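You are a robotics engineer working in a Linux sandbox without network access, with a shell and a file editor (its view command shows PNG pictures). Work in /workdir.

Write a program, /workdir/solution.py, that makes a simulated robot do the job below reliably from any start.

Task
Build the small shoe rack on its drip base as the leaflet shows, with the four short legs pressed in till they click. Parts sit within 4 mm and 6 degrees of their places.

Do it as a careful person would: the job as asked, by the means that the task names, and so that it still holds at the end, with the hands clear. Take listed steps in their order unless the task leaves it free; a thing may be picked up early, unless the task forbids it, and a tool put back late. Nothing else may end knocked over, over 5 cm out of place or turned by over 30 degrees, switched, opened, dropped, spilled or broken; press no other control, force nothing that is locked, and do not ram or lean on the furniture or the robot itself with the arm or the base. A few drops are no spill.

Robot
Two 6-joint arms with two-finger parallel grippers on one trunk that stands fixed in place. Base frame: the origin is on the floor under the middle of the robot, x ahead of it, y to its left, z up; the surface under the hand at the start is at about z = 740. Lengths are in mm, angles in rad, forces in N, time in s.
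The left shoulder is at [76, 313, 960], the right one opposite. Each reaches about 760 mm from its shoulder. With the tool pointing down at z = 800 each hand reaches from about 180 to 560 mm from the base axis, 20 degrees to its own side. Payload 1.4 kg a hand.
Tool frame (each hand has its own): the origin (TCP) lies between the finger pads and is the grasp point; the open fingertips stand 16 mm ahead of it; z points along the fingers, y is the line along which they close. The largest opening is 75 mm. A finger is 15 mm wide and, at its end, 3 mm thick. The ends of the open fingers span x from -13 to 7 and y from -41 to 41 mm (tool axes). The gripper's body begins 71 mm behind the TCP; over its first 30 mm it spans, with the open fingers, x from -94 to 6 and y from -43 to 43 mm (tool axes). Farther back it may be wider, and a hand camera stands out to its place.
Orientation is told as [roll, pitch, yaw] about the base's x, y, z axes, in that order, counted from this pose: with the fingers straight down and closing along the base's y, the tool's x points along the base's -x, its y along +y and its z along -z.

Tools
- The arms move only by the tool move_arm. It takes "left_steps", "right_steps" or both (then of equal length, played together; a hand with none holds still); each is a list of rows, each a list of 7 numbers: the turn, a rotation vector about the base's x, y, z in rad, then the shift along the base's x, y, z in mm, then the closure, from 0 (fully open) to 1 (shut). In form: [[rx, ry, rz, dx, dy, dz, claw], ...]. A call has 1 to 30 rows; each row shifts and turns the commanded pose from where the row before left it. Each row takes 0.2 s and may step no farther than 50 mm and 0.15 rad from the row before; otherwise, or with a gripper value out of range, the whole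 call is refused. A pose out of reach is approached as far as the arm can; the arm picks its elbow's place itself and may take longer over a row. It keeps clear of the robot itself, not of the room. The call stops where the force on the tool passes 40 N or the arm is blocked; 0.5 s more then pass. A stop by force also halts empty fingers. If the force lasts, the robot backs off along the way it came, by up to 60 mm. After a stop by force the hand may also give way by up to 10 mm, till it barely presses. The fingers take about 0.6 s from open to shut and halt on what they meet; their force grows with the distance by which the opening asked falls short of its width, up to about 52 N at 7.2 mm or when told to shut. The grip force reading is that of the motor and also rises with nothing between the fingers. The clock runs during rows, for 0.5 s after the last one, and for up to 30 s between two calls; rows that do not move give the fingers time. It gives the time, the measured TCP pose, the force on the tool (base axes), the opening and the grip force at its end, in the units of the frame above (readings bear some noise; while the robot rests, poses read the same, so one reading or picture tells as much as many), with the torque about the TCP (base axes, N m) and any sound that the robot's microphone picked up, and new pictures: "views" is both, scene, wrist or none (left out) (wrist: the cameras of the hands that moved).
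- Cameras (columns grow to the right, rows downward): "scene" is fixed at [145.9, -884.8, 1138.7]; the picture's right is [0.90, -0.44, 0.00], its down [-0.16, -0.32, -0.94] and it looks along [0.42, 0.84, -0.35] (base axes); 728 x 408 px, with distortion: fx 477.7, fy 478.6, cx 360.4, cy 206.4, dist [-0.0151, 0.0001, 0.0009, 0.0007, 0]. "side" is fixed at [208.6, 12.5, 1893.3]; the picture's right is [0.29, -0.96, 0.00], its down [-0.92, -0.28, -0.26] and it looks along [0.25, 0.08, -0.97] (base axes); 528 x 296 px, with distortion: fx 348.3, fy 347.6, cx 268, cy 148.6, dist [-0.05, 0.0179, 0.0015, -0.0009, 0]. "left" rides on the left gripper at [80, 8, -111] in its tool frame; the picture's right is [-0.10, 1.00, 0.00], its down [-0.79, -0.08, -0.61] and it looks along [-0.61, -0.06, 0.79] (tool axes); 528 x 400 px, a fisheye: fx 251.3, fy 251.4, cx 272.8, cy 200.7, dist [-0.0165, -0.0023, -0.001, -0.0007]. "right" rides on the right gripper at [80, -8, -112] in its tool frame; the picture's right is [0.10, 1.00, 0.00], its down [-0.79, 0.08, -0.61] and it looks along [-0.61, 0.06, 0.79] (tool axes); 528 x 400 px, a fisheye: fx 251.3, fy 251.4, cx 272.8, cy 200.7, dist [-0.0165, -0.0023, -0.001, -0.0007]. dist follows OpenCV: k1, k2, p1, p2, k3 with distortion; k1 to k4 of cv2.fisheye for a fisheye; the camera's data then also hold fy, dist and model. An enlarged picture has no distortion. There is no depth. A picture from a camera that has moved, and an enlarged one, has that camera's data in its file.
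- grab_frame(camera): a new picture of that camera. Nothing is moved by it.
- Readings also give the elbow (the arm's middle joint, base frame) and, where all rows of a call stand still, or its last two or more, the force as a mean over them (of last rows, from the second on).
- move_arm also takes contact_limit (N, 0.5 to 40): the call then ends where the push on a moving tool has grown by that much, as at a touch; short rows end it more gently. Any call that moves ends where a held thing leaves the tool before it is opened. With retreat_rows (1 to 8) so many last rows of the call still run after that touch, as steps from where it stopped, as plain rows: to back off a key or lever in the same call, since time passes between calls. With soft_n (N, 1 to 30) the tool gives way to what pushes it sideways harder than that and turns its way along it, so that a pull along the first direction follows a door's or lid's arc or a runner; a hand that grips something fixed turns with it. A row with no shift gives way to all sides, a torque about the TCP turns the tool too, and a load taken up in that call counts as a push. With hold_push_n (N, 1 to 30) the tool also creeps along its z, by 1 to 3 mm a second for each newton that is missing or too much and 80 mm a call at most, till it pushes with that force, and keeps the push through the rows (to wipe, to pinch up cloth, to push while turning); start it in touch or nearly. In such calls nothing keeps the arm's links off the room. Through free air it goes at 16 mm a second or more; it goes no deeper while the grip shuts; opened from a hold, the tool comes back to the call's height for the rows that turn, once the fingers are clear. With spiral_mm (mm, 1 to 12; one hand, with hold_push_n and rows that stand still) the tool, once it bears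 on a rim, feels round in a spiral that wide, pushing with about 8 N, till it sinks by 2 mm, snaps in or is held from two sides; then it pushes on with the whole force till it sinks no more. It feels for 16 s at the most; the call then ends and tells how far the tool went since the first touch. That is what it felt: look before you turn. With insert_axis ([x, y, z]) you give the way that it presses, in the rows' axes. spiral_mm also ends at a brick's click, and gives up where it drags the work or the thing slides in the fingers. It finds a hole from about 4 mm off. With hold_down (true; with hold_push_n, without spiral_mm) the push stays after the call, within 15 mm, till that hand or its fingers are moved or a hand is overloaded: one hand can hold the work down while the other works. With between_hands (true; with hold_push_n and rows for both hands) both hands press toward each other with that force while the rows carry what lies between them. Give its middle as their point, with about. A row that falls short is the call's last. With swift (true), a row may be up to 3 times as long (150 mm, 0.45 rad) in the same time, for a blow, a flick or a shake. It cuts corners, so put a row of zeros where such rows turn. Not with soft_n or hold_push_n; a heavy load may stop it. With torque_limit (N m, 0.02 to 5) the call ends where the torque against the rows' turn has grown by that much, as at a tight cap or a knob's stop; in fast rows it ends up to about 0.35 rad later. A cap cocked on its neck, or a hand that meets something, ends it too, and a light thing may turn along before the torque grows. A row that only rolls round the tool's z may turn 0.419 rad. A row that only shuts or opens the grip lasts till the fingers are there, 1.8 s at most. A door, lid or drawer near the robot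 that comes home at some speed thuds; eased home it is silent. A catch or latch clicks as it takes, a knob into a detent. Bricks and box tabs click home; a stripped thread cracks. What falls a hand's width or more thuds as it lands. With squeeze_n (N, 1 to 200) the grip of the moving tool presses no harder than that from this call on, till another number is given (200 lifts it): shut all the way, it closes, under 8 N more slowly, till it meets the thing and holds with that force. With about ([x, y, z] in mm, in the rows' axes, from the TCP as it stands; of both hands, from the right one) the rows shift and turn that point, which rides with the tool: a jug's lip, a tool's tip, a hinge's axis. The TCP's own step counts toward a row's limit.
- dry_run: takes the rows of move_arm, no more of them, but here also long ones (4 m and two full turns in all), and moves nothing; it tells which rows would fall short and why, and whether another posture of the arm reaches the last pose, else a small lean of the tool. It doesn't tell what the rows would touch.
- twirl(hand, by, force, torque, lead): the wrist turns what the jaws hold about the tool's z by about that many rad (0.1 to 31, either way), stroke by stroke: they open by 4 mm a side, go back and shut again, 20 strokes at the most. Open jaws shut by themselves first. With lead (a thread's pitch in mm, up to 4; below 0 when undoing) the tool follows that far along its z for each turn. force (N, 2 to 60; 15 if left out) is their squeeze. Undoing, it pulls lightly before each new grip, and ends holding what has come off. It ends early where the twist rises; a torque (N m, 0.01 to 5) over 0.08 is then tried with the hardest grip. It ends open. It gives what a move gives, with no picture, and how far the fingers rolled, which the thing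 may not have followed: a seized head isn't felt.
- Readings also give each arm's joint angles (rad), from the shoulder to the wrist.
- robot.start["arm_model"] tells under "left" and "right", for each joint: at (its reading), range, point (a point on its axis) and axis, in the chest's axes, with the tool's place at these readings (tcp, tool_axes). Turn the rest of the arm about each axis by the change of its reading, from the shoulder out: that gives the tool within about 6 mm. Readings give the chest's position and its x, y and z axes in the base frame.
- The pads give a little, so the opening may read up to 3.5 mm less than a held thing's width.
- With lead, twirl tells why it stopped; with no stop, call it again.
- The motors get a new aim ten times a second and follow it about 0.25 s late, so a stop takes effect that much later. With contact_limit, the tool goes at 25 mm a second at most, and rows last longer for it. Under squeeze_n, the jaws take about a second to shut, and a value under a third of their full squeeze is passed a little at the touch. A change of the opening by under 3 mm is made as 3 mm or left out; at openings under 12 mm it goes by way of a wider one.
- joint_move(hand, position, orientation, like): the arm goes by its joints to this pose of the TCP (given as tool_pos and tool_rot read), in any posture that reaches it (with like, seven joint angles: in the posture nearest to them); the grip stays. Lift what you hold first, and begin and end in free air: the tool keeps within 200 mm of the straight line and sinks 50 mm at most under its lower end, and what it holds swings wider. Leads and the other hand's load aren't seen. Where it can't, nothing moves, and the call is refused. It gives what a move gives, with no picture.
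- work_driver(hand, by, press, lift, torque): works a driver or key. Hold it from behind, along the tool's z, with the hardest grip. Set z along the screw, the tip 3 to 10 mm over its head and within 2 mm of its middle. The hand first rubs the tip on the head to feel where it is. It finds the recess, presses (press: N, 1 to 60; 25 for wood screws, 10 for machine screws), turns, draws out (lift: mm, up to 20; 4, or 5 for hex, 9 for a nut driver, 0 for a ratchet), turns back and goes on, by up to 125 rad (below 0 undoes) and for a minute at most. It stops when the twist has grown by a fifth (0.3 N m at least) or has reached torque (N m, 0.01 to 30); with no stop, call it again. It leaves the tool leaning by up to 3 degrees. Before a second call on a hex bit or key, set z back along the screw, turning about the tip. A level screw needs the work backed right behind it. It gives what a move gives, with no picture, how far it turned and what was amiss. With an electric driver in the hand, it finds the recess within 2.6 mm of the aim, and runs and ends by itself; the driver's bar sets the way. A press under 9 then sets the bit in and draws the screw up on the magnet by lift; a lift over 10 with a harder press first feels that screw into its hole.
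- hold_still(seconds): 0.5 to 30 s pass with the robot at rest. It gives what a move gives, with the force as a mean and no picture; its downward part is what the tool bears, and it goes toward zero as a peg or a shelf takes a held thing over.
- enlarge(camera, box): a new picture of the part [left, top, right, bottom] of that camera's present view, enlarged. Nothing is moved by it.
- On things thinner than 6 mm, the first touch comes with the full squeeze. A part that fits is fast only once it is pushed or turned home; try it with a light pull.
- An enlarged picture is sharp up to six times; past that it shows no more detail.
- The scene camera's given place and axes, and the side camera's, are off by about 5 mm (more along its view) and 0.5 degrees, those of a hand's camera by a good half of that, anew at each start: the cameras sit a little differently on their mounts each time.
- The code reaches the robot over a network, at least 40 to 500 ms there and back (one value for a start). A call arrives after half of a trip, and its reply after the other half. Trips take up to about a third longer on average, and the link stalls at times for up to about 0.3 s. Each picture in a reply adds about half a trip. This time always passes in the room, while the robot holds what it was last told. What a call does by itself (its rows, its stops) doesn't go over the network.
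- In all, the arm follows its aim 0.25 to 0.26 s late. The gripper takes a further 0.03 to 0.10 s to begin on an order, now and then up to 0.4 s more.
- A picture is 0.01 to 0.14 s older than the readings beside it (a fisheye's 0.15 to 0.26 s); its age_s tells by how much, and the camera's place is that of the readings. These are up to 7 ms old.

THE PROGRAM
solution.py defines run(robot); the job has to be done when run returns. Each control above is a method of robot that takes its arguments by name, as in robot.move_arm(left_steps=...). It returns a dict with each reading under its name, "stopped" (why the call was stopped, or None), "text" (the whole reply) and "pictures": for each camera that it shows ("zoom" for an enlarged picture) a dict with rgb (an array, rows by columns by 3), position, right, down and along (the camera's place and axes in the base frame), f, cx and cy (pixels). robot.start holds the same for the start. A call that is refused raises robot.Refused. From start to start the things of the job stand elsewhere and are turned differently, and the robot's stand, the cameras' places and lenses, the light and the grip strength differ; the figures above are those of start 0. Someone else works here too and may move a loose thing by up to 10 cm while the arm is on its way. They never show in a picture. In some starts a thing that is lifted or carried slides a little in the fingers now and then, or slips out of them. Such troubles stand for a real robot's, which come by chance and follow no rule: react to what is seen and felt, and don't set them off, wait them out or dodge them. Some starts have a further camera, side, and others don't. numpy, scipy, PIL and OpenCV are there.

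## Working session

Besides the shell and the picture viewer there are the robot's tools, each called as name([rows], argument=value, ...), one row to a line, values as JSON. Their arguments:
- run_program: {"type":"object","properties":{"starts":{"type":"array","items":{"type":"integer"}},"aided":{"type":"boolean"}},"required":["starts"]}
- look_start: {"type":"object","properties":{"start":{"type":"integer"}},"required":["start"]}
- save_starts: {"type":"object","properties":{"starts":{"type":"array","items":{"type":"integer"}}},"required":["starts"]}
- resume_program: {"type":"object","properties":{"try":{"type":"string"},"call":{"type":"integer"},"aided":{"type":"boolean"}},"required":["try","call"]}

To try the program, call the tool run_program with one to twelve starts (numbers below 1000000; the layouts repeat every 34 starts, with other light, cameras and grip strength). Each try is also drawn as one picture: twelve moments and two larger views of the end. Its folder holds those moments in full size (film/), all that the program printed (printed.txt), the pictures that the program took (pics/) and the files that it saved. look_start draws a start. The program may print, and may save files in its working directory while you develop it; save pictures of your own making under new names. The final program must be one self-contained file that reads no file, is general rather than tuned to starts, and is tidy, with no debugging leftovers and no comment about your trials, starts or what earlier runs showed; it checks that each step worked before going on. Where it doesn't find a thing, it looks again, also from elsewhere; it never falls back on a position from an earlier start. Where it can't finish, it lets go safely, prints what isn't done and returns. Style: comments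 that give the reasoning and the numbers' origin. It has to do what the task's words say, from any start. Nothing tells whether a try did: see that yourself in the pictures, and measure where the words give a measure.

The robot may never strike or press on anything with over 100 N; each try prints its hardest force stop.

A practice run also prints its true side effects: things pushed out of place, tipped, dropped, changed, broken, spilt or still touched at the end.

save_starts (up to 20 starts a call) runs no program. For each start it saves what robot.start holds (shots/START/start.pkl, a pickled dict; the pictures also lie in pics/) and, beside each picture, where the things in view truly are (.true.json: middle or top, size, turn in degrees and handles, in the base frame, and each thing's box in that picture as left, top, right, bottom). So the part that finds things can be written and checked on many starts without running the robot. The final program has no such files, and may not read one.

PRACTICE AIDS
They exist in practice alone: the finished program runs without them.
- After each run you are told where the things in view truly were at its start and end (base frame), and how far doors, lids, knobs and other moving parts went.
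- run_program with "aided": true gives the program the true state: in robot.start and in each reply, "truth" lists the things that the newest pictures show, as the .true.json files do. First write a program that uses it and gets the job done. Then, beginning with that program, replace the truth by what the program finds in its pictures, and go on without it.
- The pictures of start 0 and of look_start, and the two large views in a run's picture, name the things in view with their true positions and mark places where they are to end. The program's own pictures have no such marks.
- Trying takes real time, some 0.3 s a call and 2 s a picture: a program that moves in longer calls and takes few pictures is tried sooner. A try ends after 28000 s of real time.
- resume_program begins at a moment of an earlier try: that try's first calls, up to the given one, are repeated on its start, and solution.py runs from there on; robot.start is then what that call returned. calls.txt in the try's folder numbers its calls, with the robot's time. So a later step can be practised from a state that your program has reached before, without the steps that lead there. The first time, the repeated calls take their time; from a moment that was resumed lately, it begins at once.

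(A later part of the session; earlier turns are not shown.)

```bash
cd /workdir; for s in 19 43 3 11 12; do echo "#### $s"; grep -E "^==|Trying anew|INSPECT|hunt|!! [^h]" runs/034_start$s/printed.txt | cut -c1-170 | uniq -c | head -70; done
```

```text
#### 19
      1 == leg cost 0.9 right [ 0.  0. 42.] z[ 0.64  0.   -0.77] 
      1 == leg cost 1.1 left [ 0.  0. 42.] z[ 0.5   0.   -0.87] 
      1 == leg cost 1.2 left [ 0.  0. 42.] z[ 0.5   0.   -0.87] 
      1    [117] !! INJECTED DROP of leg at [246.4, 330.8, 876.7] 0.0
      1 Trying anew: the leg slipped out of the fingers.
      1    hunt leg at [221.9 322.8 839.7] z[0.4 0.2 0.9] y[-0.7 0.7 0.2] hit 9/24 agreed 0 lead 0 cpu 58
      1    hunt leg at [186.3 674.9 763.3] z[0.1 -0.7 0.7] y[1.0 -0.0 -0.2] hit 5/9 agreed 0 lead 1 cpu 61
      1    hunt leg at [191.2 651.0 793.2] z[-0.2 0.7 -0.7] y[-0.5 -0.7 -0.5] hit 4/8 agreed 0 lead 1 cpu 63
      1    hunt leg at [191.2 651.0 793.2] z[-0.2 0.7 -0.7] y[-0.5 -0.7 -0.5] hit 4/8 agreed 0 lead 1 cpu 66
      1    hunt leg at [191.2 651.0 793.2] z[-0.2 0.7 -0.7] y[-0.5 -0.7 -0.5] hit 0/0 agreed 0 lead 0 cpu 69
      1    hunt leg at [191.2 651.0 793.2] z[-0.2 0.7 -0.7] y[-0.5 -0.7 -0.5] hit 0/0 agreed 0 lead 0 cpu 72
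      1    hunt leg at [183.6 -223.1 742.3] z[0.1 -1.0 0.2] y[-1.0 -0.1 -0.1] hit 17/41 agreed 0 lead 1 cpu 74
      1    hunt leg at [180.6 -216.8 741.6] z[0.1 -1.0 0.2] y[-1.0 -0.1 -0.1] hit 47/113 agreed 1 lead 4 cpu 77
      1    hunt leg at [-21.7 -394.9 780.4] z[-0.5 -0.6 -0.6] y[-0.8 0.1 0.6] hit 7/13 agreed 1 lead 2 cpu 79
      1    hunt leg at [193.3 -110.4 796.0] z[-0.2 0.0 -1.0] y[-0.2 -1.0 0.0] hit 4/10 agreed 1 lead -0 cpu 81
      1    hunt leg at [193.3 -110.4 796.0] z[-0.2 0.0 -1.0] y[-0.2 -1.0 0.0] hit 0/0 agreed 0 lead 0 cpu 83
      1    hunt leg at [170.4 302.4 740.6] z[0.1 -0.8 0.6] y[0.2 -0.5 -0.8] hit 8/16 agreed 0 lead 2 cpu 85
      1    hunt leg at [183.8 516.7 791.1] z[-0.2 0.9 -0.5] y[-0.2 0.4 0.9] hit 3/6 agreed 0 lead 1 cpu 88
      1    hunt leg at [184.2 516.8 791.0] z[-0.2 0.9 -0.5] y[-0.2 0.4 0.9] hit 3/5 agreed 0 lead 1 cpu 90
      1    hunt leg at [184.6 516.8 791.0] z[-0.2 0.9 -0.5] y[-0.2 0.4 0.9] hit 4/6 agreed 0 lead 1 cpu 93
      1    hunt leg at [184.6 516.8 791.0] z[-0.2 0.9 -0.5] y[-0.2 0.4 0.9] hit 0/0 agreed 0 lead 0 cpu 95
#### 43
      1 == leg cost 0.8 left [ 0.  0. 42.] z[ 0.64  0.   -0.77] 
      1 == leg cost 5.7 left [ 0.  0. 51.] z[ 0.64  0.   -0.77] HANDOVER [500.   0. 900.] z[ 0.84 -0.48 -0.26] [ 0.  0. 51.] z[ 0.77  0.   -0.64]
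      1    [57] !! INJECTED DROP of leg at [535.1, 216.1, 851.1] 0.0
      1 Trying anew: the leg slipped out of the fingers.
      1    hunt leg at [535.8 207.1 799.0] z[-0.1 0.2 1.0] y[-0.1 1.0 -0.2] hit 7/18 agreed 0 lead 0 cpu 33
      1    hunt leg at [524.5 208.6 744.5] z[-0.9 0.4 0.1] y[-0.4 -0.9 0.0] hit 47/88 agreed 1 lead 13 cpu 36
      1    hunt leg at [525.7 208.9 745.3] z[-0.9 0.4 0.0] y[-0.4 -0.9 0.0] hit 94/167 agreed 2 lead 31 cpu 38
      1 == leg cost 15.2 left [-15.   0.   9.] z[0.98 0.   0.17] HANDOVER [500.   0. 900.] z[ 0.68 -0.68 -0.26] [ 0.  0. 51.] z[ 0.64  0.   -0.77]
      1 == leg cost 0.7 right [ 0.  0. 51.] z[ 0.64  0.   -0.77] 
      2 == leg cost 0.8 left [ 0.  0. 42.] z[ 0.64  0.   -0.77] 
      1 == bar cost 3.3 left [ 0.  0. 27.] z[ 0.    0.5  -0.87] 
      1 Trying anew: the bar stands elsewhere than it seemed.
      1 == bar cost 4.4 left [ 0.  0. 27.] z[ 0.    0.34 -0.94] 
      1    [185] !! INJECTED DROP of bar at [585.5, 177.0, 855.3] 0.0
      1 Trying anew: the bar slipped out of the fingers.
      1    hunt bar at [579.9 180.5 867.0] z[-0.0 -0.0 -1.0] y[1.0 -0.0 -0.0] hit 34/63 agreed 0 lead 0 cpu 58
      1    hunt bar at [528.4 177.8 809.3] z[0.9 -0.0 0.4] y[0.4 -0.1 -0.9] hit 82/137 agreed 1 lead 2 cpu 64
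      1    hunt bar at [577.6 174.3 819.2] z[-0.6 0.2 -0.8] y[-0.8 -0.1 0.6] hit 139/384 agreed 1 lead 3 cpu 70
      1    hunt bar at [593.8 180.9 808.7] z[-0.5 0.2 -0.8] y[-0.9 -0.1 0.5] hit 156/367 agreed 0 lead 12 cpu 75
      1    hunt bar at [591.8 180.2 811.3] z[-0.5 0.2 -0.8] y[0.9 0.1 -0.5] hit 219/548 agreed 0 lead 3 cpu 89
      1    hunt bar at [582.7 176.8 788.3] z[0.0 0.0 1.0] y[1.0 -0.0 -0.0] hit 310/636 agreed 1 lead 69 cpu 103
      1    hunt bar at [582.1 177.2 788.2] z[0.0 0.0 1.0] y[1.0 -0.0 -0.0] hit 441/661 agreed 2 lead 35 cpu 110
      1 == bar cost 1.0 left [ 0.  0. 27.] z[ 0.    0.5  -0.87] 
      1 == bar cost 3.4 right [ 0.  0. 27.] z[ 0.   -0.5  -0.87] 
      1    [246] !! INJECTED DROP of bar at [546.8, -55.4, 904.7] 0.0
      1 Trying anew: the bar slipped out of the fingers.
      1    hunt bar at [474.5 -113.5 822.8] z[0.6 0.7 0.3] y[-0.1 0.4 -0.9] hit 16/40 agreed 0 lead 0 cpu 121
      1    hunt bar at [546.8 -47.9 752.2] z[0.1 -0.3 1.0] y[1.0 0.3 -0.0] hit 123/273 agreed 0 lead 16 cpu 128
      1    hunt bar at [549.1 -60.1 752.4] z[0.0 0.0 1.0] y[-1.0 -0.3 0.0] hit 367/540 agreed 1 lead 22 cpu 138
      1    hunt bar at [549.0 -60.0 751.7] z[0.0 0.0 1.0] y[-1.0 -0.3 0.0] hit 468/692 agreed 2 lead 28 cpu 143
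      1 == bar cost 0.9 right [ 0.  0. 27.] z[ 0.   -0.5  -0.87] 
      1 == rod cost 0.8 right [-0. -1.  3.] z[ 0.    0.34 -0.94] 
      2 == rod cost 0.8 right [-0. -1.  3.] z[ 0.    0.5  -0.87] 
      1 == post cost 0.8 left [ 0.  0. 94.] z[ 0.77  0.   -0.64] 
      1 == post cost 2.1 left [  0.   0. 110.] z[ 0.98  0.   -0.17] 
      2 == post cost 0.8 left [ 0.  0. 94.] z[ 0.77  0.   -0.64] 
      1    [506] !! INJECTED DROP of post at [691.3, 153.1, 1059.4] 0.0
      1 Trying anew: the post slipped out of the fingers.
      1    hunt post at [724.9 143.1 966.4] z[-0.4 0.2 0.9] y[0.1 1.0 -0.2] hit 11/31 agreed 0 lead -1 cpu 191
      1    hunt post at [725.2 142.7 965.9] z[-0.4 0.2 0.9] y[0.1 1.0 -0.2] hit 17/45 agreed 0 lead -0 cpu 193
      1    hunt post at [752.4 70.6 746.6] z[-0.4 0.8 0.4] y[0.5 0.6 -0.6] hit 27/54 agreed 0 lead 7 cpu 196
      1    hunt post at [754.0 67.7 747.7] z[-0.1 1.0 0.0] y[-0.0 0.0 -1.0] hit 109/166 agreed 1 lead 46 cpu 199
      1    hunt post at [753.7 68.2 748.8] z[-0.1 1.0 0.1] y[-0.0 0.1 -1.0] hit 161/240 agreed 2 lead 69 cpu 201
      1 == post cost inf left [  0.   0. 110.] z[-0.87  0.   -0.5 ] 
      1 Trying anew: no hand can bring a post to its place.
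      1 == post cost inf left [  0.   0. 110.] z[-0.87  0.   -0.5 ] 
      1 Trying anew: no hand can bring a post to its place.
      1 == post cost inf left [  0.   0. 110.] z[-0.87  0.   -0.5 ] 
      1 Trying anew: no hand can bring a post to its place.
      1 == post cost inf left [  0.   0. 110.] z[-0.87  0.   -0.5 ] 
      1 Trying anew: no hand can bring a post to its place.
      1 == post cost inf left [  0.   0. 110.] z[-0.87  0.   -0.5 ] 
      1 Trying anew: no hand can bring a post to its place.
      1 == post cost inf left [  0.   0. 110.] z[-0.87  0.   -0.5 ] 
      1 Trying anew: no hand can bring a post to its place.
      1 == post cost inf left [  0.   0. 110.] z[-0.87  0.   -0.5 ] 
      1 Trying anew: no hand can bring a post to its place.
      1 == post cost inf left [  0.   0. 110.] z[-0.87  0.   -0.5 ] 
      1 Trying anew: no hand can bring a post to its place.
      1 == post cost inf left [  0.   0. 110.] z[-0.87  0.   -0.5 ] 
      1 Trying anew: no hand can bring a post to its place.
      1 == post cost inf left [  0.   0. 110.] z[-0.87  0.   -0.5 ] 
      1 Trying anew: no hand can bring a post to its place.
      1 == post cost inf left [  0.   0. 110.] z[-0.87  0.   -0.5 ] 
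      1 Trying anew: no hand can bring a post to its place.
      1 == post cost inf left [  0.   0. 110.] z[-0.87  0.   -0.5 ] 
      1 Trying anew: no hand can bring a post to its place.
      1 == post cost inf left [  0.   0. 110.] z[-0.87  0.   -0.5 ] 
      1 Trying anew: no hand can bring a post to its place.
      1 == post cost inf left [  0.   0. 110.] z[-0.87  0.   -0.5 ] 
#### 3
      1 == restage bar cost 1.4 left [ 0.  0. 27.] z[ 0.    0.5  -0.87] -> [478. 425.] -75
      1    [52] !! INJECTED DROP of bar at [518.6, 93.5, 905.3] 0.0
      1 Trying anew: the bar slipped out of the fingers.
      1    hunt bar at [502.7 94.2 748.3] z[0.9 0.3 0.3] y[-0.3 1.0 0.0] hit 56/74 agreed 0 lead 7 cpu 43
      1    hunt bar at [498.9 92.7 752.4] z[1.0 0.3 0.0] y[0.3 -1.0 0.0] hit 206/311 agreed 1 lead 23 cpu 50
      1    hunt bar at [498.9 92.7 752.1] z[1.0 0.3 0.0] y[0.3 -1.0 0.0] hit 360/548 agreed 2 lead 57 cpu 55
     19 Trying anew: no free way for the right arm.
#### 11
      1 == leg cost 0.9 right [ 0.  0. 42.] z[ 0.77  0.   -0.64] 
      1    [33] !! INJECTED DROP of leg at [590.0, -177.8, 838.9] 0.0
      1 Trying anew: the leg slipped out of the fingers.
      1    hunt leg at [561.3 -225.5 800.0] z[0.6 0.1 -0.8] y[0.5 0.7 0.5] hit 2/6 agreed 0 lead -1 cpu 29
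      1    hunt leg at [562.3 -223.4 800.1] z[0.6 0.1 -0.8] y[0.5 0.7 0.5] hit 12/21 agreed 0 lead 4 cpu 32
      1    hunt leg at [567.2 -219.0 800.1] z[0.5 0.0 -0.8] y[-0.8 0.4 -0.5] hit 36/84 agreed 0 lead 2 cpu 35
      1    hunt leg at [566.9 -217.8 802.2] z[0.5 0.0 -0.8] y[-0.8 0.4 -0.5] hit 58/140 agreed 0 lead 4 cpu 37
      1    hunt leg at [252.5 114.5 778.7] z[-0.5 0.5 -0.7] y[0.7 0.7 0.1] hit 8/21 agreed 0 lead -0 cpu 40
      1    hunt leg at [576.4 -223.9 782.1] z[0.2 0.9 -0.4] y[0.4 -0.5 -0.8] hit 93/162 agreed 0 lead 31 cpu 42
      1    hunt leg at [576.7 -223.1 781.0] z[0.2 0.9 -0.5] y[0.4 -0.5 -0.7] hit 110/151 agreed 1 lead 52 cpu 45
      1    hunt leg at [576.0 -223.2 783.0] z[0.2 0.9 -0.5] y[0.4 -0.5 -0.7] hit 108/153 agreed 2 lead 50 cpu 47
      1 == leg cost 2.8 right [ 0.  0. 42.] z[-0.34  0.   -0.94] 
      1 == leg cost 0.8 left [ 0.  0. 42.] z[ 0.64  0.   -0.77] 
      1 == leg cost 1.1 left [ 0.  0. 42.] z[ 0.77  0.   -0.64] 
      1    [123] !! INJECTED DROP of leg at [425.7, 171.1, 863.5] 0.0
      1 Trying anew: the leg slipped out of the fingers.
      1    hunt leg at [450.6 178.0 786.4] z[0.5 0.4 -0.8] y[0.8 -0.4 0.4] hit 1/8 agreed 0 lead -2 cpu 59
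      1    hunt leg at [494.1 200.3 740.3] z[-0.7 -0.3 0.6] y[-0.1 0.9 0.4] hit 8/25 agreed 0 lead -1 cpu 62
      1    hunt leg at [444.3 186.7 756.6] z[0.9 0.2 -0.2] y[0.0 -0.8 -0.6] hit 26/42 agreed 0 lead 10 cpu 65
      1    hunt leg at [443.5 189.7 756.7] z[1.0 0.1 -0.2] y[-0.0 -0.8 -0.6] hit 82/126 agreed 1 lead 35 cpu 68
      1    hunt leg at [444.6 189.4 754.4] z[1.0 0.2 -0.2] y[0.0 -0.8 -0.6] hit 122/207 agreed 2 lead 43 cpu 70
      1 == leg cost 26.5 left [-15.   0.  45.] z[0.98 0.   0.17] HANDOVER [500.   0. 900.] z[ 0.35 -0.35 -0.87] [ 0.  0. 51.] z[ 0.5   0.   -0.87]
      1 == leg cost 0.6 right [ 0.  0. 51.] z[ 0.5   0.   -0.87] 
      1 == leg cost 0.9 left [ 0.  0. 42.] z[ 0.5   0.   -0.87] 
      1 == bar cost 2.5 right [  0. -20.  27.] z[ 0.   -0.77 -0.64] 
      1    [221] !! INJECTED DROP of bar at [508.3, 105.4, 905.2] 0.0
      1 Trying anew: the bar slipped out of the fingers.
      1    hunt bar at [426.7 101.8 822.7] z[-0.0 -1.0 -0.2] y[-0.5 -0.1 0.8] hit 5/24 agreed 0 lead 0 cpu 85
      1    hunt bar at [440.2 54.9 820.7] z[-0.5 0.8 -0.2] y[0.5 0.1 -0.8] hit 10/58 agreed 0 lead 0 cpu 89
      1    hunt bar at [510.2 119.7 764.6] z[-0.8 0.5 -0.1] y[-0.6 -0.8 0.1] hit 106/151 agreed 0 lead 1 cpu 95
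      1    hunt bar at [510.2 119.5 765.9] z[-0.8 0.5 -0.2] y[-0.6 -0.8 0.1] hit 258/383 agreed 1 lead 5 cpu 105
      1    hunt bar at [510.1 119.5 766.2] z[-0.8 0.5 -0.2] y[-0.6 -0.8 0.1] hit 358/576 agreed 2 lead 4 cpu 112
      1    hunt bar at [510.2 119.5 765.9] z[-0.8 0.5 -0.2] y[-0.6 -0.8 0.1] hit 455/744 agreed 3 lead 5 cpu 119
      1    hunt bar at [510.3 119.3 765.0] z[-0.8 0.5 -0.1] y[-0.6 -0.8 0.1] hit 421/740 agreed 4 lead 0 cpu 127
      1    hunt bar at [510.2 119.4 765.0] z[-0.8 0.5 -0.1] y[-0.6 -0.8 0.1] hit 386/705 agreed 5 lead 14 cpu 134
      1 == bar cost 17.3 left [-10. -44.  23.] z[ 1.  0. -0.] HANDOVER [420.   0. 900.] z[ 0.   -0.26 -0.97] [ 0. 20. 27.] z[ 0.   -0.34 -0.94]
      1 == bar cost 2.9 right [ 0. 20. 27.] z[ 0.   -0.34 -0.94] 
      1 == bar cost 1.7 right [ 0.  0. 27.] z[ 0.    0.64 -0.77] 
      1 == rod cost 0.7 right [-0. -1.  3.] z[ 0.    0.34 -0.94] 
      2 == rod cost 0.8 right [-0. -1.  3.] z[ 0.    0.34 -0.94] 
      1 == post cost 2.1 left [  0.   0. 110.] z[ 0.98  0.   -0.17] 
      1 == post cost 0.6 left [ 0.  0. 94.] z[ 0.64  0.   -0.77] 
      1 == post cost 1.1 left [  0.   0. 110.] z[ 0.87  0.   -0.5 ] 
      1    [480] !! REFUSED move_arm the rows must be a list of 1 to 30 entries
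      1 == restage post cost 0.6 left [  0.   0. 110.] z[ 0.87  0.   -0.5 ] -> [541. 200.] 15
#### 12
      1 == leg cost 6.0 left [ 0.  0. 51.] z[ 0.64  0.   -0.77] HANDOVER [500.   0. 900.] z[ 0.84 -0.48 -0.26] [ 0.  0. 51.] z[ 0.87  0.   -0.5 ]
      1    [33] !! REFUSED move_arm the rows must be a list of 1 to 30 entries
      1 == restage leg cost 0.7 left [ 0.  0. 51.] z[ 0.64  0.   -0.77] -> [476. -50.] -60
```

```bash
cd /workdir && cat src/a_geom.py src/b_shapes.py
```

```text
import contextlib
import itertools

import cv2
import numpy as np
from scipy.sparse.csgraph import dijkstra
from scipy.spatial import ConvexHull
from scipy.spatial.distance import cdist
from scipy.spatial.transform import Rotation

# ------------------------------------------------------------------------------------------------
# Poses: 4 x 4 matrices, in mm and rad. A twist is a small change: [shift, turn] in a thing's axes.
# ------------------------------------------------------------------------------------------------
DEG = np.pi / 180
EX, EY, EZ = np.eye(3)
DOWN = np.diag([-1.0, 1.0, -1.0])  # the tool's axes with the fingers straight down
TABLE = 740.0                      # height of the table top, from the robot's description


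def rot_x(a):
    return np.array([[1, 0, 0], [0, np.cos(a), -np.sin(a)], [0, np.sin(a), np.cos(a)]])


def rot_y(a):
    return np.array([[np.cos(a), 0, np.sin(a)], [0, 1, 0], [-np.sin(a), 0, np.cos(a)]])


def rot_z(a):
    return np.array([[np.cos(a), -np.sin(a), 0], [np.sin(a), np.cos(a), 0], [0, 0, 1]])


def turn(vector):
    return Rotation.from_rotvec(np.array(vector, float)).as_matrix()


def turn_vector(R):
    return Rotation.from_matrix(R).as_rotvec()


def pose(R=None, p=None):
    T = np.eye(4)
    if R is not None:
        T[:3, :3] = R
    if p is not None:
        T[:3, 3] = p
    return T


def shift(x, y, z):
    return pose(p=[x, y, z])


def on_table(x, y, yaw):
    return pose(rot_z(yaw), [x, y, TABLE])


def inv(T):
    return pose(T[:3, :3].T, -T[:3, :3].T @ T[:3, 3])


def apply(T, points):
    return np.asarray(points, float) @ T[:3, :3].T + T[:3, 3]


def placed(poses, balls):
    """Balls (x, y, z, radius) given in a thing's axes, in the robot's axes for each of a stack of its poses."""
    middles = balls[:, :3] @ poses[:, :3, :3].transpose(0, 2, 1) + poses[:, None, :3, 3]
    return np.concatenate([middles, np.broadcast_to(balls[:, 3:], middles.shape[:2] + (1,))], 2)


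def twist(v):
    return pose(turn(v[3:]), v[:3])


def untwist(T):
    return np.r_[T[:3, 3], turn_vector(T[:3, :3])]


def moved(T, v):
    """Poses shifted by v[:3] and turned by v[3:] about their own origins, both in the robot's axes."""
    T = T.copy()
    T[..., :3, :3] = turn(v[..., 3:]) @ T[..., :3, :3]
    T[..., :3, 3] += v[..., :3]
    return T


def way(A, B):
    """The v for which moved(A, v) is B."""
    return np.r_[B[:3, 3] - A[:3, 3], turn_vector(B[:3, :3] @ A[:3, :3].T)]


def stations(A, B, n):
    """n poses on the straight way from A to B; the last is B."""
    return moved(np.tile(A, (n, 1, 1)), np.arange(1, n + 1)[:, None] / n * way(A, B))


def raised(T, height):
    return shift(0, 0, height) @ T


def norm(v):
    return np.sqrt(np.einsum("...i,...i", v, v))


def unit(v):
    v = np.asarray(v, float)
    return v / (norm(v)[..., None] + 1e-12)


def yaw_of(T):
    return np.arctan2(T[1, 0], T[0, 0])


def wrap(a, period=2 * np.pi):
    return (a + period / 2) % period - period / 2


def spread(x, y, z, rx, ry, rz):
    """Standard deviations of a twist, given in mm and degrees. A zero holds that part fixed."""
    return np.array([x, y, z, rx * DEG, ry * DEG, rz * DEG])


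def aim(yaw, tilt, roll=0.0):
    """Tool axes: the fingers lean by tilt toward the heading yaw, and by roll across it."""
    return rot_z(yaw) @ rot_y(-tilt) @ rot_x(roll) @ DOWN


# ------------------------------------------------------------------------------------------------
# The arm. Link lengths and ranges are those of robot.start["arm_model"]. Joint order here: yaw,
# shoulder, elbow, wrist pitch, wrist yaw, roll, with the same signs on both arms.
# ------------------------------------------------------------------------------------------------
SIDE = {"left": 1, "right": -1}
UPPER_ARM, FOREARM, FOREARM_RISE = 264.0, np.hypot(245, 60), np.arctan2(60, 245)
JOINT_AXES = 2, 1, 1, 1, 0, 2
JOINT_LOW = np.array([-2.58, -1.536, FOREARM_RISE + 0.25, -1.536, -1.536, -2.059])  # elbow kept bent
JOINT_HIGH = np.array([2.58, 2.059, 3.054, 1.536, 1.536, 2.059])


def arm_foot(side):
    return np.array([60.0, 300.0 * SIDE[side], 960.0])


def arm_frames(q, side):
    """Frames of the six joints and, last, of the tool, for one set of joint angles or a stack."""
    places = arm_foot(side), [20, 0, 0], [0, 0, UPPER_ARM], [245, 0, 60], [0, 0, -74], [0, 0, 0]
    angles, links = q - np.array([0, 0, 1, 1, 0, 0]) * np.pi / 2, []
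    for k, (place, axis) in enumerate(zip(places, JOINT_AXES)):
        link, i, j = np.tile(shift(*place), angles.shape[:-1] + (1, 1)), (axis + 1) % 3, (axis + 2) % 3
        link[..., i, i] = link[..., j, j] = np.cos(angles[..., k])
        link[..., j, i], link[..., i, j] = np.sin(angles[..., k]), -np.sin(angles[..., k])
        links.append(link)
    return list(itertools.accumulate(links + [pose(DOWN, [-44, 0, -166.3])], np.matmul))


def jacobian(frames):
    """The tool's shift and turn (rows) for one rad of each joint (columns)."""
    axes = np.stack([F[..., :3, k] for F, k in zip(frames, JOINT_AXES)], -1)
    levers = np.stack([frames[-1][..., :3, 3] - F[..., :3, 3] for F in frames[:6]], -1)
    return np.concatenate([np.cross(axes, levers, axis=-2), axes], -2)


def forward(q, side):
    return arm_frames(q, side)[-1]


def inverse(T, side):
    """Joint angles for one tool pose or a stack of them. Out of reach, the elbow comes out straight."""
    x, z = T[..., :3, 0], T[..., :3, 2]
    wrist = T[..., :3, 3] - 166.3 * z - 44 * x - arm_foot(side)
    yaw = np.arctan2(wrist[..., 1], wrist[..., 0])
    c, s = np.cos(yaw), np.sin(yaw)
    z_out, z_across = c * z[..., 0] + s * z[..., 1], c * z[..., 1] - s * z[..., 0]
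    x_out, x_across = c * x[..., 0] + s * x[..., 1], c * x[..., 1] - s * x[..., 0]
    wrist_yaw = np.arcsin(np.clip(z_across, -1, 1))
    pitch = np.arctan2(-z_out, -z[..., 2])
    cp, sp = np.cos(pitch), np.sin(pitch)
    roll = np.arctan2(-np.cos(wrist_yaw) * x_across - np.sin(wrist_yaw) * (sp * x_out + cp * x[..., 2]),
                      sp * x[..., 2] - cp * x_out)
    out, up = np.hypot(wrist[..., 0], wrist[..., 1]) - 20 + 74 * sp, wrist[..., 2] + 74 * cp
    bend = np.arccos(np.clip((out**2 + up**2 - UPPER_ARM**2 - FOREARM**2) / (2 * UPPER_ARM * FOREARM), -1, 1))
    shoulder = np.arctan2(out, up) - np.arctan2(FOREARM * np.sin(bend), UPPER_ARM + FOREARM * np.cos(bend))
    elbow = bend + FOREARM_RISE
    return np.stack([yaw, shoulder, elbow, pitch + np.pi - shoulder - elbow, wrist_yaw, roll], -1)


def read_pose(reply, side):
    roll, pitch, yaw = reply[side + "_tool_rot"]
    return pose(rot_z(yaw) @ rot_y(pitch) @ rot_x(roll) @ DOWN, reply[side + "_tool_pos"])


# ------------------------------------------------------------------------------------------------
# Shapes. Overall sizes are the parts' stated ones; the details were measured in enlarged pictures.
# ------------------------------------------------------------------------------------------------
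SOCKET_X, SOCKET_Y = 155.0, 70.0   # sockets of the base, from its middle; bars and handles span 2 x 70
BOSS_TOP = 28.0
LEG, POST, PEG_R = 60.0, 130.0, 6.0
BAR_HEIGHT, POCKET_FLOOR, POCKET_PITCH = 44.0, 24.0, 40.0
ROD, ROD_R, ROD_PITCH = 317.0, 5.0, 38.0
HOOP_TOP, HOOP_R, HOOP_BEND, HOOP_PEG = 67.0, 7.3, 20.0, 24.0
HOLDER_TOP, HOLDER_FLOOR = 22.0, 6.0
HOLDER_ROWS = {"leg": -90.0, "post": 90.0, "handle": (-35.0, 30.0)}


def pierces(low, high, rays, reach):
    """Whether rays from the origin enter the boxes from low to high within that reach."""
    enter = 0
    for k in range(3):
        a, b = low[..., k] / rays[..., k], high[..., k] / rays[..., k]
        enter, reach = np.maximum(enter, np.minimum(a, b)), np.minimum(reach, np.maximum(a, b))
    return enter < reach


class Shape:
    """A thing as sample points on its edges (to fit pictures) and as solids (to hide and to hit).

    A sample holds: place, direction of the edge, radius (0 for a sharp edge; else the place lies on
    the axis of a tube and the sign picks one of its two outlines), length in mm, weight.
    """

    def __init__(self):
        self.edges, self.tubes, self.boxes = np.zeros((0, 9)), np.zeros((0, 7)), np.zeros((0, 2, 3))

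    def _add(self, places, directions, radius, length, weight):
        n = len(places)
        rows = np.c_[places, np.broadcast_to(directions, (n, 3)), np.tile([radius, length, weight], (n, 1))]
        self.edges = np.r_[self.edges, rows]

    def line(self, a, b, n, weight=1.0, radius=0.0):
        a, b = np.array(a, float), np.array(b, float)
        self._add(a + np.outer((np.arange(n) + 0.5) / n, b - a), unit(b - a), radius, norm(b - a) / n, weight)

    def ring(self, middle, radius, n, weight=1.0, axes=(EX, EY)):
        t = np.arange(n) * 2 * np.pi / n
        self._add(np.array(middle) + radius * np.c_[np.cos(t), np.sin(t)] @ axes,
                  np.c_[-np.sin(t), np.cos(t)] @ axes, 0, 2 * np.pi * radius / n, weight)

    def tube(self, a, b, radius, n, weight=1.0, short=0.0):
        """The solid ends `short` before b, so that it doesn't hide the mouth of a socket there."""
        for sign in (1, -1):
            self.line(a, b, n, weight, sign * radius)
        self.tubes = np.r_[self.tubes, [np.r_[a, b - short * unit(np.subtract(b, a)), radius]]]

    def box(self, a, b):
        self.boxes = np.r_[self.boxes, [[np.minimum(a, b), np.maximum(a, b)]]]

    def finish(self, balls=()):
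        """Adds the bounds, and balls (x, y, z, radius) that stand for the thing while it is carried."""
        ends = self.tubes[:, :6].reshape(-1, 2, 3)
        pad = self.tubes[:, None, 6:] * np.sqrt(1 - unit(ends[:, 1:] - ends[:, :1]) ** 2)
        corners = np.r_[ends - pad, ends + pad, self.boxes].reshape(-1, 3)
        self.low, self.high = corners.min(0), corners.max(0)
        self.balls = np.array([np.r_[a + (b - a) * along / norm(b - a), r] for (a, b), r in zip(ends, self.tubes[:, 6])
                               for along in np.linspace(min(r, norm(b - a) / 2), max(norm(b - a) - r, norm(b - a) / 2),
                                                        1 + int(norm(b - a) / 12))] + list(balls))
        return self

    def outline(self, eye):
        """The samples' places as seen from eye: a tube's outline depends on the line of sight."""
        place, along, radius = self.edges[:, :3], self.edges[:, 3:6], self.edges[:, 6:7]
        out = eye - place
        out -= along * (out * along).sum(1, keepdims=True)
        sine = np.minimum(abs(radius) / (norm(out)[:, None] + 1e-9), 1)
        out = unit(out)
        return place + abs(radius) * sine * out + radius * np.sqrt(1 - sine**2) * np.cross(along, out)

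    def hides(self, eye, points, skin=0.3):
        """Which points lie behind the solids, shrunk by skin so that they don't hide their own edges."""
        hidden = np.zeros(len(points), bool)
        reach, rays = norm(points - eye) - 0.8, unit(points - eye) + 1e-9
        near = pierces(self.low - eye, self.high - eye, rays, reach)
        if not near.any():
            return hidden
        reach, rays = reach[near, None], rays[near]
        hit = pierces(self.boxes[:, 0] + skin - eye, self.boxes[:, 1] - skin - eye, rays[:, None], reach).any(1)
        axis, start = self.tubes[:, 3:6] - self.tubes[:, :3], eye - self.tubes[:, :3]
        length, axis = norm(axis), unit(axis)
        height, slope = (start * axis).sum(1), rays @ axis.T
        A, B = 1 - slope**2 + 1e-9, rays @ start.T - height * slope
        root = B * B - A * ((start**2).sum(1) - height**2 - (self.tubes[:, 6] - skin) ** 2)
        root = np.sqrt(np.maximum(root, 0))
        a, b = (skin - height) / slope, (length - skin - height) / slope
        enter, leave = np.maximum((-B - root) / A, np.minimum(a, b)), np.minimum((root - B) / A, np.maximum(a, b))
        hidden[near] = hit | (np.maximum(enter, 0) < np.minimum(leave, reach)).any(1)
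        return hidden

    def distance(self, points):
        """Distance of each point from the solids; below zero inside."""
        q = np.maximum(self.boxes[:, 0] - points[:, None], points[:, None] - self.boxes[:, 1])
        to_boxes = norm(np.maximum(q, 0)) + np.minimum(q.max(2), 0)
        axis, start = self.tubes[:, 3:6] - self.tubes[:, :3], points[:, None] - self.tubes[:, :3]
        length, height = norm(axis), (start * unit(axis)).sum(2)
        out = np.sqrt(np.maximum((start**2).sum(2) - height**2, 0)) - self.tubes[:, 6]
        over = np.maximum(-height, height - length)
        to_tubes = np.hypot(np.maximum(out, 0), np.maximum(over, 0)) + np.minimum(np.maximum(out, over), 0)
        return np.c_[to_boxes, to_tubes].min(1)


def base_shape(rim=14.0, wall=5.0, floor=8.0, inset=0.4, boss=12.0, hole=6.3, cone=7.9, sink=1.2):
    """Origin under the middle, x along the long side."""
    s, X, Y = Shape(), 180 - inset, 95 - inset
    s.box([-X, -Y, 0], [X, Y, floor])
    for k in (-1, 1):
        s.box([-X, k * Y, 0], [X, k * (Y - wall), rim - 1])
        s.box([k * X, -Y, 0], [k * (X - wall), Y, rim - 1])
        for d, z, weight in ((0, inset, 1), (0, rim, 1), (wall, rim, 0.3)):
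            s.line([d - X, k * (Y - d), z], [X - d, k * (Y - d), z], 44, weight)
            s.line([k * (X - d), d - Y, z], [k * (X - d), Y - d, z], 26, weight)
        for y in (-SOCKET_Y, SOCKET_Y):
            x = k * SOCKET_X
            s.tube([x, y, floor], [x, y, BOSS_TOP], boss, 5, 0.6, short=3)
            s.ring([x, y, BOSS_TOP], boss, 20, 0.8)
            s.ring([x, y, BOSS_TOP], cone, 14, 0.3)
            s.ring([x, y, BOSS_TOP - sink], hole, 14)
    return s.finish()


def bar_shape(tube=11.0, half=11.0, end=62.0, under=12.3, teeth=36.5, wall_top=35.0, wall=-5.7, gap=5.4,
              hole=6.6, sink=2.8, cone=9.3):
    """Origin under the middle, y along the bar; the three pockets open toward +x."""
    s, floor = Shape(), POCKET_FLOOR
    for y in (-SOCKET_Y, SOCKET_Y):
        s.tube([0, y, 0], [0, y, BAR_HEIGHT], tube, 12, short=4)
        s.ring([0, y, 0], tube, 20)
        s.ring([0, y, BAR_HEIGHT], tube, 20)
        s.ring([0, y, BAR_HEIGHT], cone, 14, 0.2)
        s.ring([0, y, BAR_HEIGHT - sink], hole, 14, 0.8)
    s.box([-half, -end, under], [half, end, floor])
    s.box([-half, -end, floor], [wall, end, wall_top])
    for x, z in ((half, under), (-half, under), (-half, wall_top)):
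        s.line([x, -end, z], [x, end, z], 26)
    sides = [-end]
    for y in (-POCKET_PITCH, 0, POCKET_PITCH):
        sides += [y - gap, y + gap]
        for x, z in ((half, floor), (wall, wall_top)):
            s.line([x, y - gap, z], [x, y + gap, z], 3, 0.6)
        for k in (-gap, gap):
            s.line([half, y + k, floor], [half, y + k, teeth - 2], 3, 0.5)
            s.line([half, y + k, teeth - 2], [wall, y + k, teeth - 2], 4, 0.5)
    sides.append(end)
    for a, b in zip(sides[::2], sides[1::2]):  # the teeth between the pockets, with 2 mm chamfers
        s.box([wall, a, floor], [half, b, teeth - 2])
        s.box([wall, a + 2, floor], [half, b - 2, teeth])
        s.line([half, a + 2, teeth], [half, b - 2, teeth], 5)
    return s.finish([[0, y, floor, 13] for y in np.linspace(-52, 52, 9)])


def peg_shape(length):
    """A leg or a post: origin at the lower end, z along it. Its ends have 1 mm chamfers."""
    s = Shape()
    s.tube([0, 0, 0.5], [0, 0, length - 0.5], PEG_R, int(length / 3))
    for z in (0.5, length - 0.5):
        s.ring([0, 0, z], PEG_R - 0.1, 16, 2)
    return s.finish()


def rod_shape():
    """Origin in the middle, y along it."""
    s = Shape()
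    s.tube([0, -ROD / 2, 0], [0, ROD / 2, 0], ROD_R, 50)
    for k in (-1, 1):
        s.ring([0, k * (ROD / 2 - 0.4), 0], ROD_R - 0.1, 18, 3, axes=(EX, EZ))
    return s.finish()


def handle_shape():
    """Origin midway between the lower ends of its two pegs, y along the grip."""
    s, t = Shape(), np.linspace(0, np.pi / 2, 7)
    for k in (-1, 1):
        y = k * SOCKET_Y
        s.tube([0, y, 0.5], [0, y, HOOP_PEG], PEG_R, 8)
        s.ring([0, y, 0.5], PEG_R - 0.1, 14)
        s.ring([0, y, HOOP_PEG], HOOP_R, 10, 0.3)
        s.tube([0, y, HOOP_PEG], [0, y, HOOP_TOP - HOOP_BEND], HOOP_R, 7)
        bend = np.c_[0 * t, y - k * HOOP_BEND * (1 - np.cos(t)), HOOP_TOP - HOOP_BEND * (1 - np.sin(t))]
        for a, b in zip(bend, bend[1:]):
            s.tube(a, b, HOOP_R, 1)
    s.tube([0, HOOP_BEND - SOCKET_Y, HOOP_TOP], [0, SOCKET_Y - HOOP_BEND, HOOP_TOP], HOOP_R, 24)
    return s.finish()


def holder_shape(X=115.0, Y=95.0):
    """The wooden block with legs, handles and posts. Origin under the middle, +x toward the posts."""
    s = Shape()
    s.box([-X, -Y, 0], [X, Y, HOLDER_TOP])
    for k in (-1, 1):
        for z, weight in ((0, 0.4), (HOLDER_TOP, 0.8)):
            s.line([-X, k * Y, z], [X, k * Y, z], 30, weight)
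            s.line([k * X, -Y, z], [k * X, Y, z], 26, weight)
    return s.finish()


def card_shape(left=310.3, right=-109.7, low=-46.0, high=256.0, w=64.8, h=34.0):
    """The leaflet's A3 card, facing -x. The origin is the middle of its dark picture, 2 w wide and 2 h high."""
    s = Shape()
    s.box([0, right, low], [10, left, high])
    for y, z, n in (((left, right), (low, high), 30), ((w, -w), (-h, h), 14)):
        for k in (0, 1):
            s.line([0, y[k], z[0]], [0, y[k], z[1]], n, 0.6)
            s.line([0, y[0], z[k]], [0, y[1], z[k]], n, 0.6)
    return s.finish()


def block_shape(*boxes):
    """Room that the hands keep out of; it has no edges to fit."""
    s = Shape()
    for low, high in boxes:
        s.box(low, high)
    return s.finish()


# One finger as cross-sections in the tool's axes: z, least x, most x, thickness from the pad outward.
FINGER = np.array([[16.5, -1.8, 5.2, 3.45], [0, -17.5, 5.5, 6.2], [-11, -24.1, 6, 7.7], [-20, -29.7, 6, 11.35],
                   [-40, -43.4, 6, 19.7], [-55, -68, 6, 25.5], [-63, -88, 6, 28]])
# The camera in the tool's axes, as the start's pictures report it.
MOUNT = {"left": pose(turn([-0.4965, -0.5477, 1.6016]), [80.0, 7.8, -111.8]),
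         "right": pose(turn([-0.5336, -0.4839, 1.4154]), [80.0, -7.8, -111.8])}


def finger_sections(z):
    return [np.interp(-z, -FINGER[:, 0], FINGER[:, k]) for k in (1, 2, 3)]


class HandShape(Shape):
    """The gripper at a given opening, in the tool's axes. Its edges are the fingers' outlines."""

    def __init__(self, opening):
        super().__init__()
        self.half = opening / 2
        for k in (-1, 1):
            z, back, front, thick = FINGER[:5].T
            outer, inner = np.c_[front, k * (self.half + thick), z], np.c_[back, k * self.half + 0 * z, z]
            for chain in (outer, inner):
                for a, b in zip(chain, chain[1:]):
                    self.line(a, b, int(norm(b - a) / 2))
            self.line(outer[0], outer[0] * [1, 0, 1] + [0, k * self.half, 0], 4, 3)

    def hides(self, eye, points, skin=1.5):
        """Rays are tried against the cross-sections, grown by skin, and against the body behind them."""
        z = np.r_[np.arange(17.5, -62, -3.5), -64, -72, -82, -94, -104]
        back, front, thick = finger_sections(z)
        share = (z - eye[2]) / (points[:, 2:] - eye[2] + 1e-9)
        x, y = eye[0] + share * (points[:, :1] - eye[0]), abs(eye[1] + share * (points[:, 1:2] - eye[1]))
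        finger = (x > back - skin) & (y > self.half - skin) & (y < self.half + thick + skin)
        body = (z < -63) & (x > -96) & (y < max(self.half + 30, 48))
        return ((finger | body) & (x < front + skin) & (share > 0) & (share < 1)).any(1)


class Balls:
    """An arm as the other arm's camera sees it."""

    def __init__(self, balls):
        self.middles, self.radii = balls[:, :3], balls[:, 3] + 2.5  # closes the gaps between the balls

    def hides(self, eye, points):
        along = unit(points - eye) @ (self.middles - eye).T
        beside = ((self.middles - eye) ** 2).sum(1) - along**2
        return ((beside < self.radii**2) & (along > 0) & (along < norm(points - eye)[:, None] + self.radii)).any(1)


def hand_balls(opening):
    """The fingers, the gripper's body, the camera on its stick and the wrist as balls: x, y, z, radius."""
    balls = []
    for z in (13.5, 8, 2, -5, -13, -22, -33, -45, -56):
        back, front, thick = finger_sections(z)
        r = max(thick / 2, 3.0)
        for x in np.linspace(back + r, front - r, 2 if z > 0 else 3):
            balls += [[x, k * (opening + thick) / 2, z, r] for k in (-1, 1)]
    balls += [[-78, k * (opening / 2 + 14), -60, 13] for k in (-1, 1)]
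    balls += [[x, y, -80, 19] for x in (-78, -44, -10) for y in (-32, 0, 32)]
    balls += [[x, 0, -122, 8] for x in (10, 30, 50, 66)] + [[87, k * 5, -120, 18] for k in (-1, 1)]
    return np.array(balls + [[-44, 0, -122, 38], [-44, 0, -166, 44]], float)


UPPER_ARM_BALLS = np.array([[0, 0, 0, 55], [0, 0, 70, 42], [0, 0, 130, 42], [0, 0, 195, 42]], float)
FOREARM_BALLS = np.array([[0, 0, 0, 52], [60, 0, 55, 42], [120, 0, 60, 40], [180, 0, 60, 40], [245, 0, 60, 50]], float)
WRIST_BALLS = np.array([[46, 0, -74, 38], [78, 0, -74, 39], [42, 0, -30, 36]], float)  # the motor that stands out there
LINKS = len(UPPER_ARM_BALLS) + len(FOREARM_BALLS) + len(WRIST_BALLS)
SHAPES = {"base": base_shape(), "bar": bar_shape(), "leg": peg_shape(LEG), "post": peg_shape(POST),
          "rod": rod_shape(), "handle": handle_shape(), "holder": holder_shape(), "card": card_shape(),
          "rack": block_shape(([-180, -95, 0], [180, 95, 280])),  # the room that it takes up in the end
          "leaflet": block_shape(([-20, -110, 0], [185, 310, 5])),  # the foot on which the card leans back
          # the rods' rest: two notched cross-bars on a spine, with y along the rods
          "rest": block_shape(([-116, 98, 0], [116, 122, 19]), ([-116, -122, 0], [116, -98, 19]),
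                              ([-12, -110, 0], [12, 110, 8]))}
WIDTH = {"base": 24.0, "bar": 22.0, "leg": 12.0, "post": 12.0, "rod": 10.0, "handle": 14.6}  # where they are gripped
```

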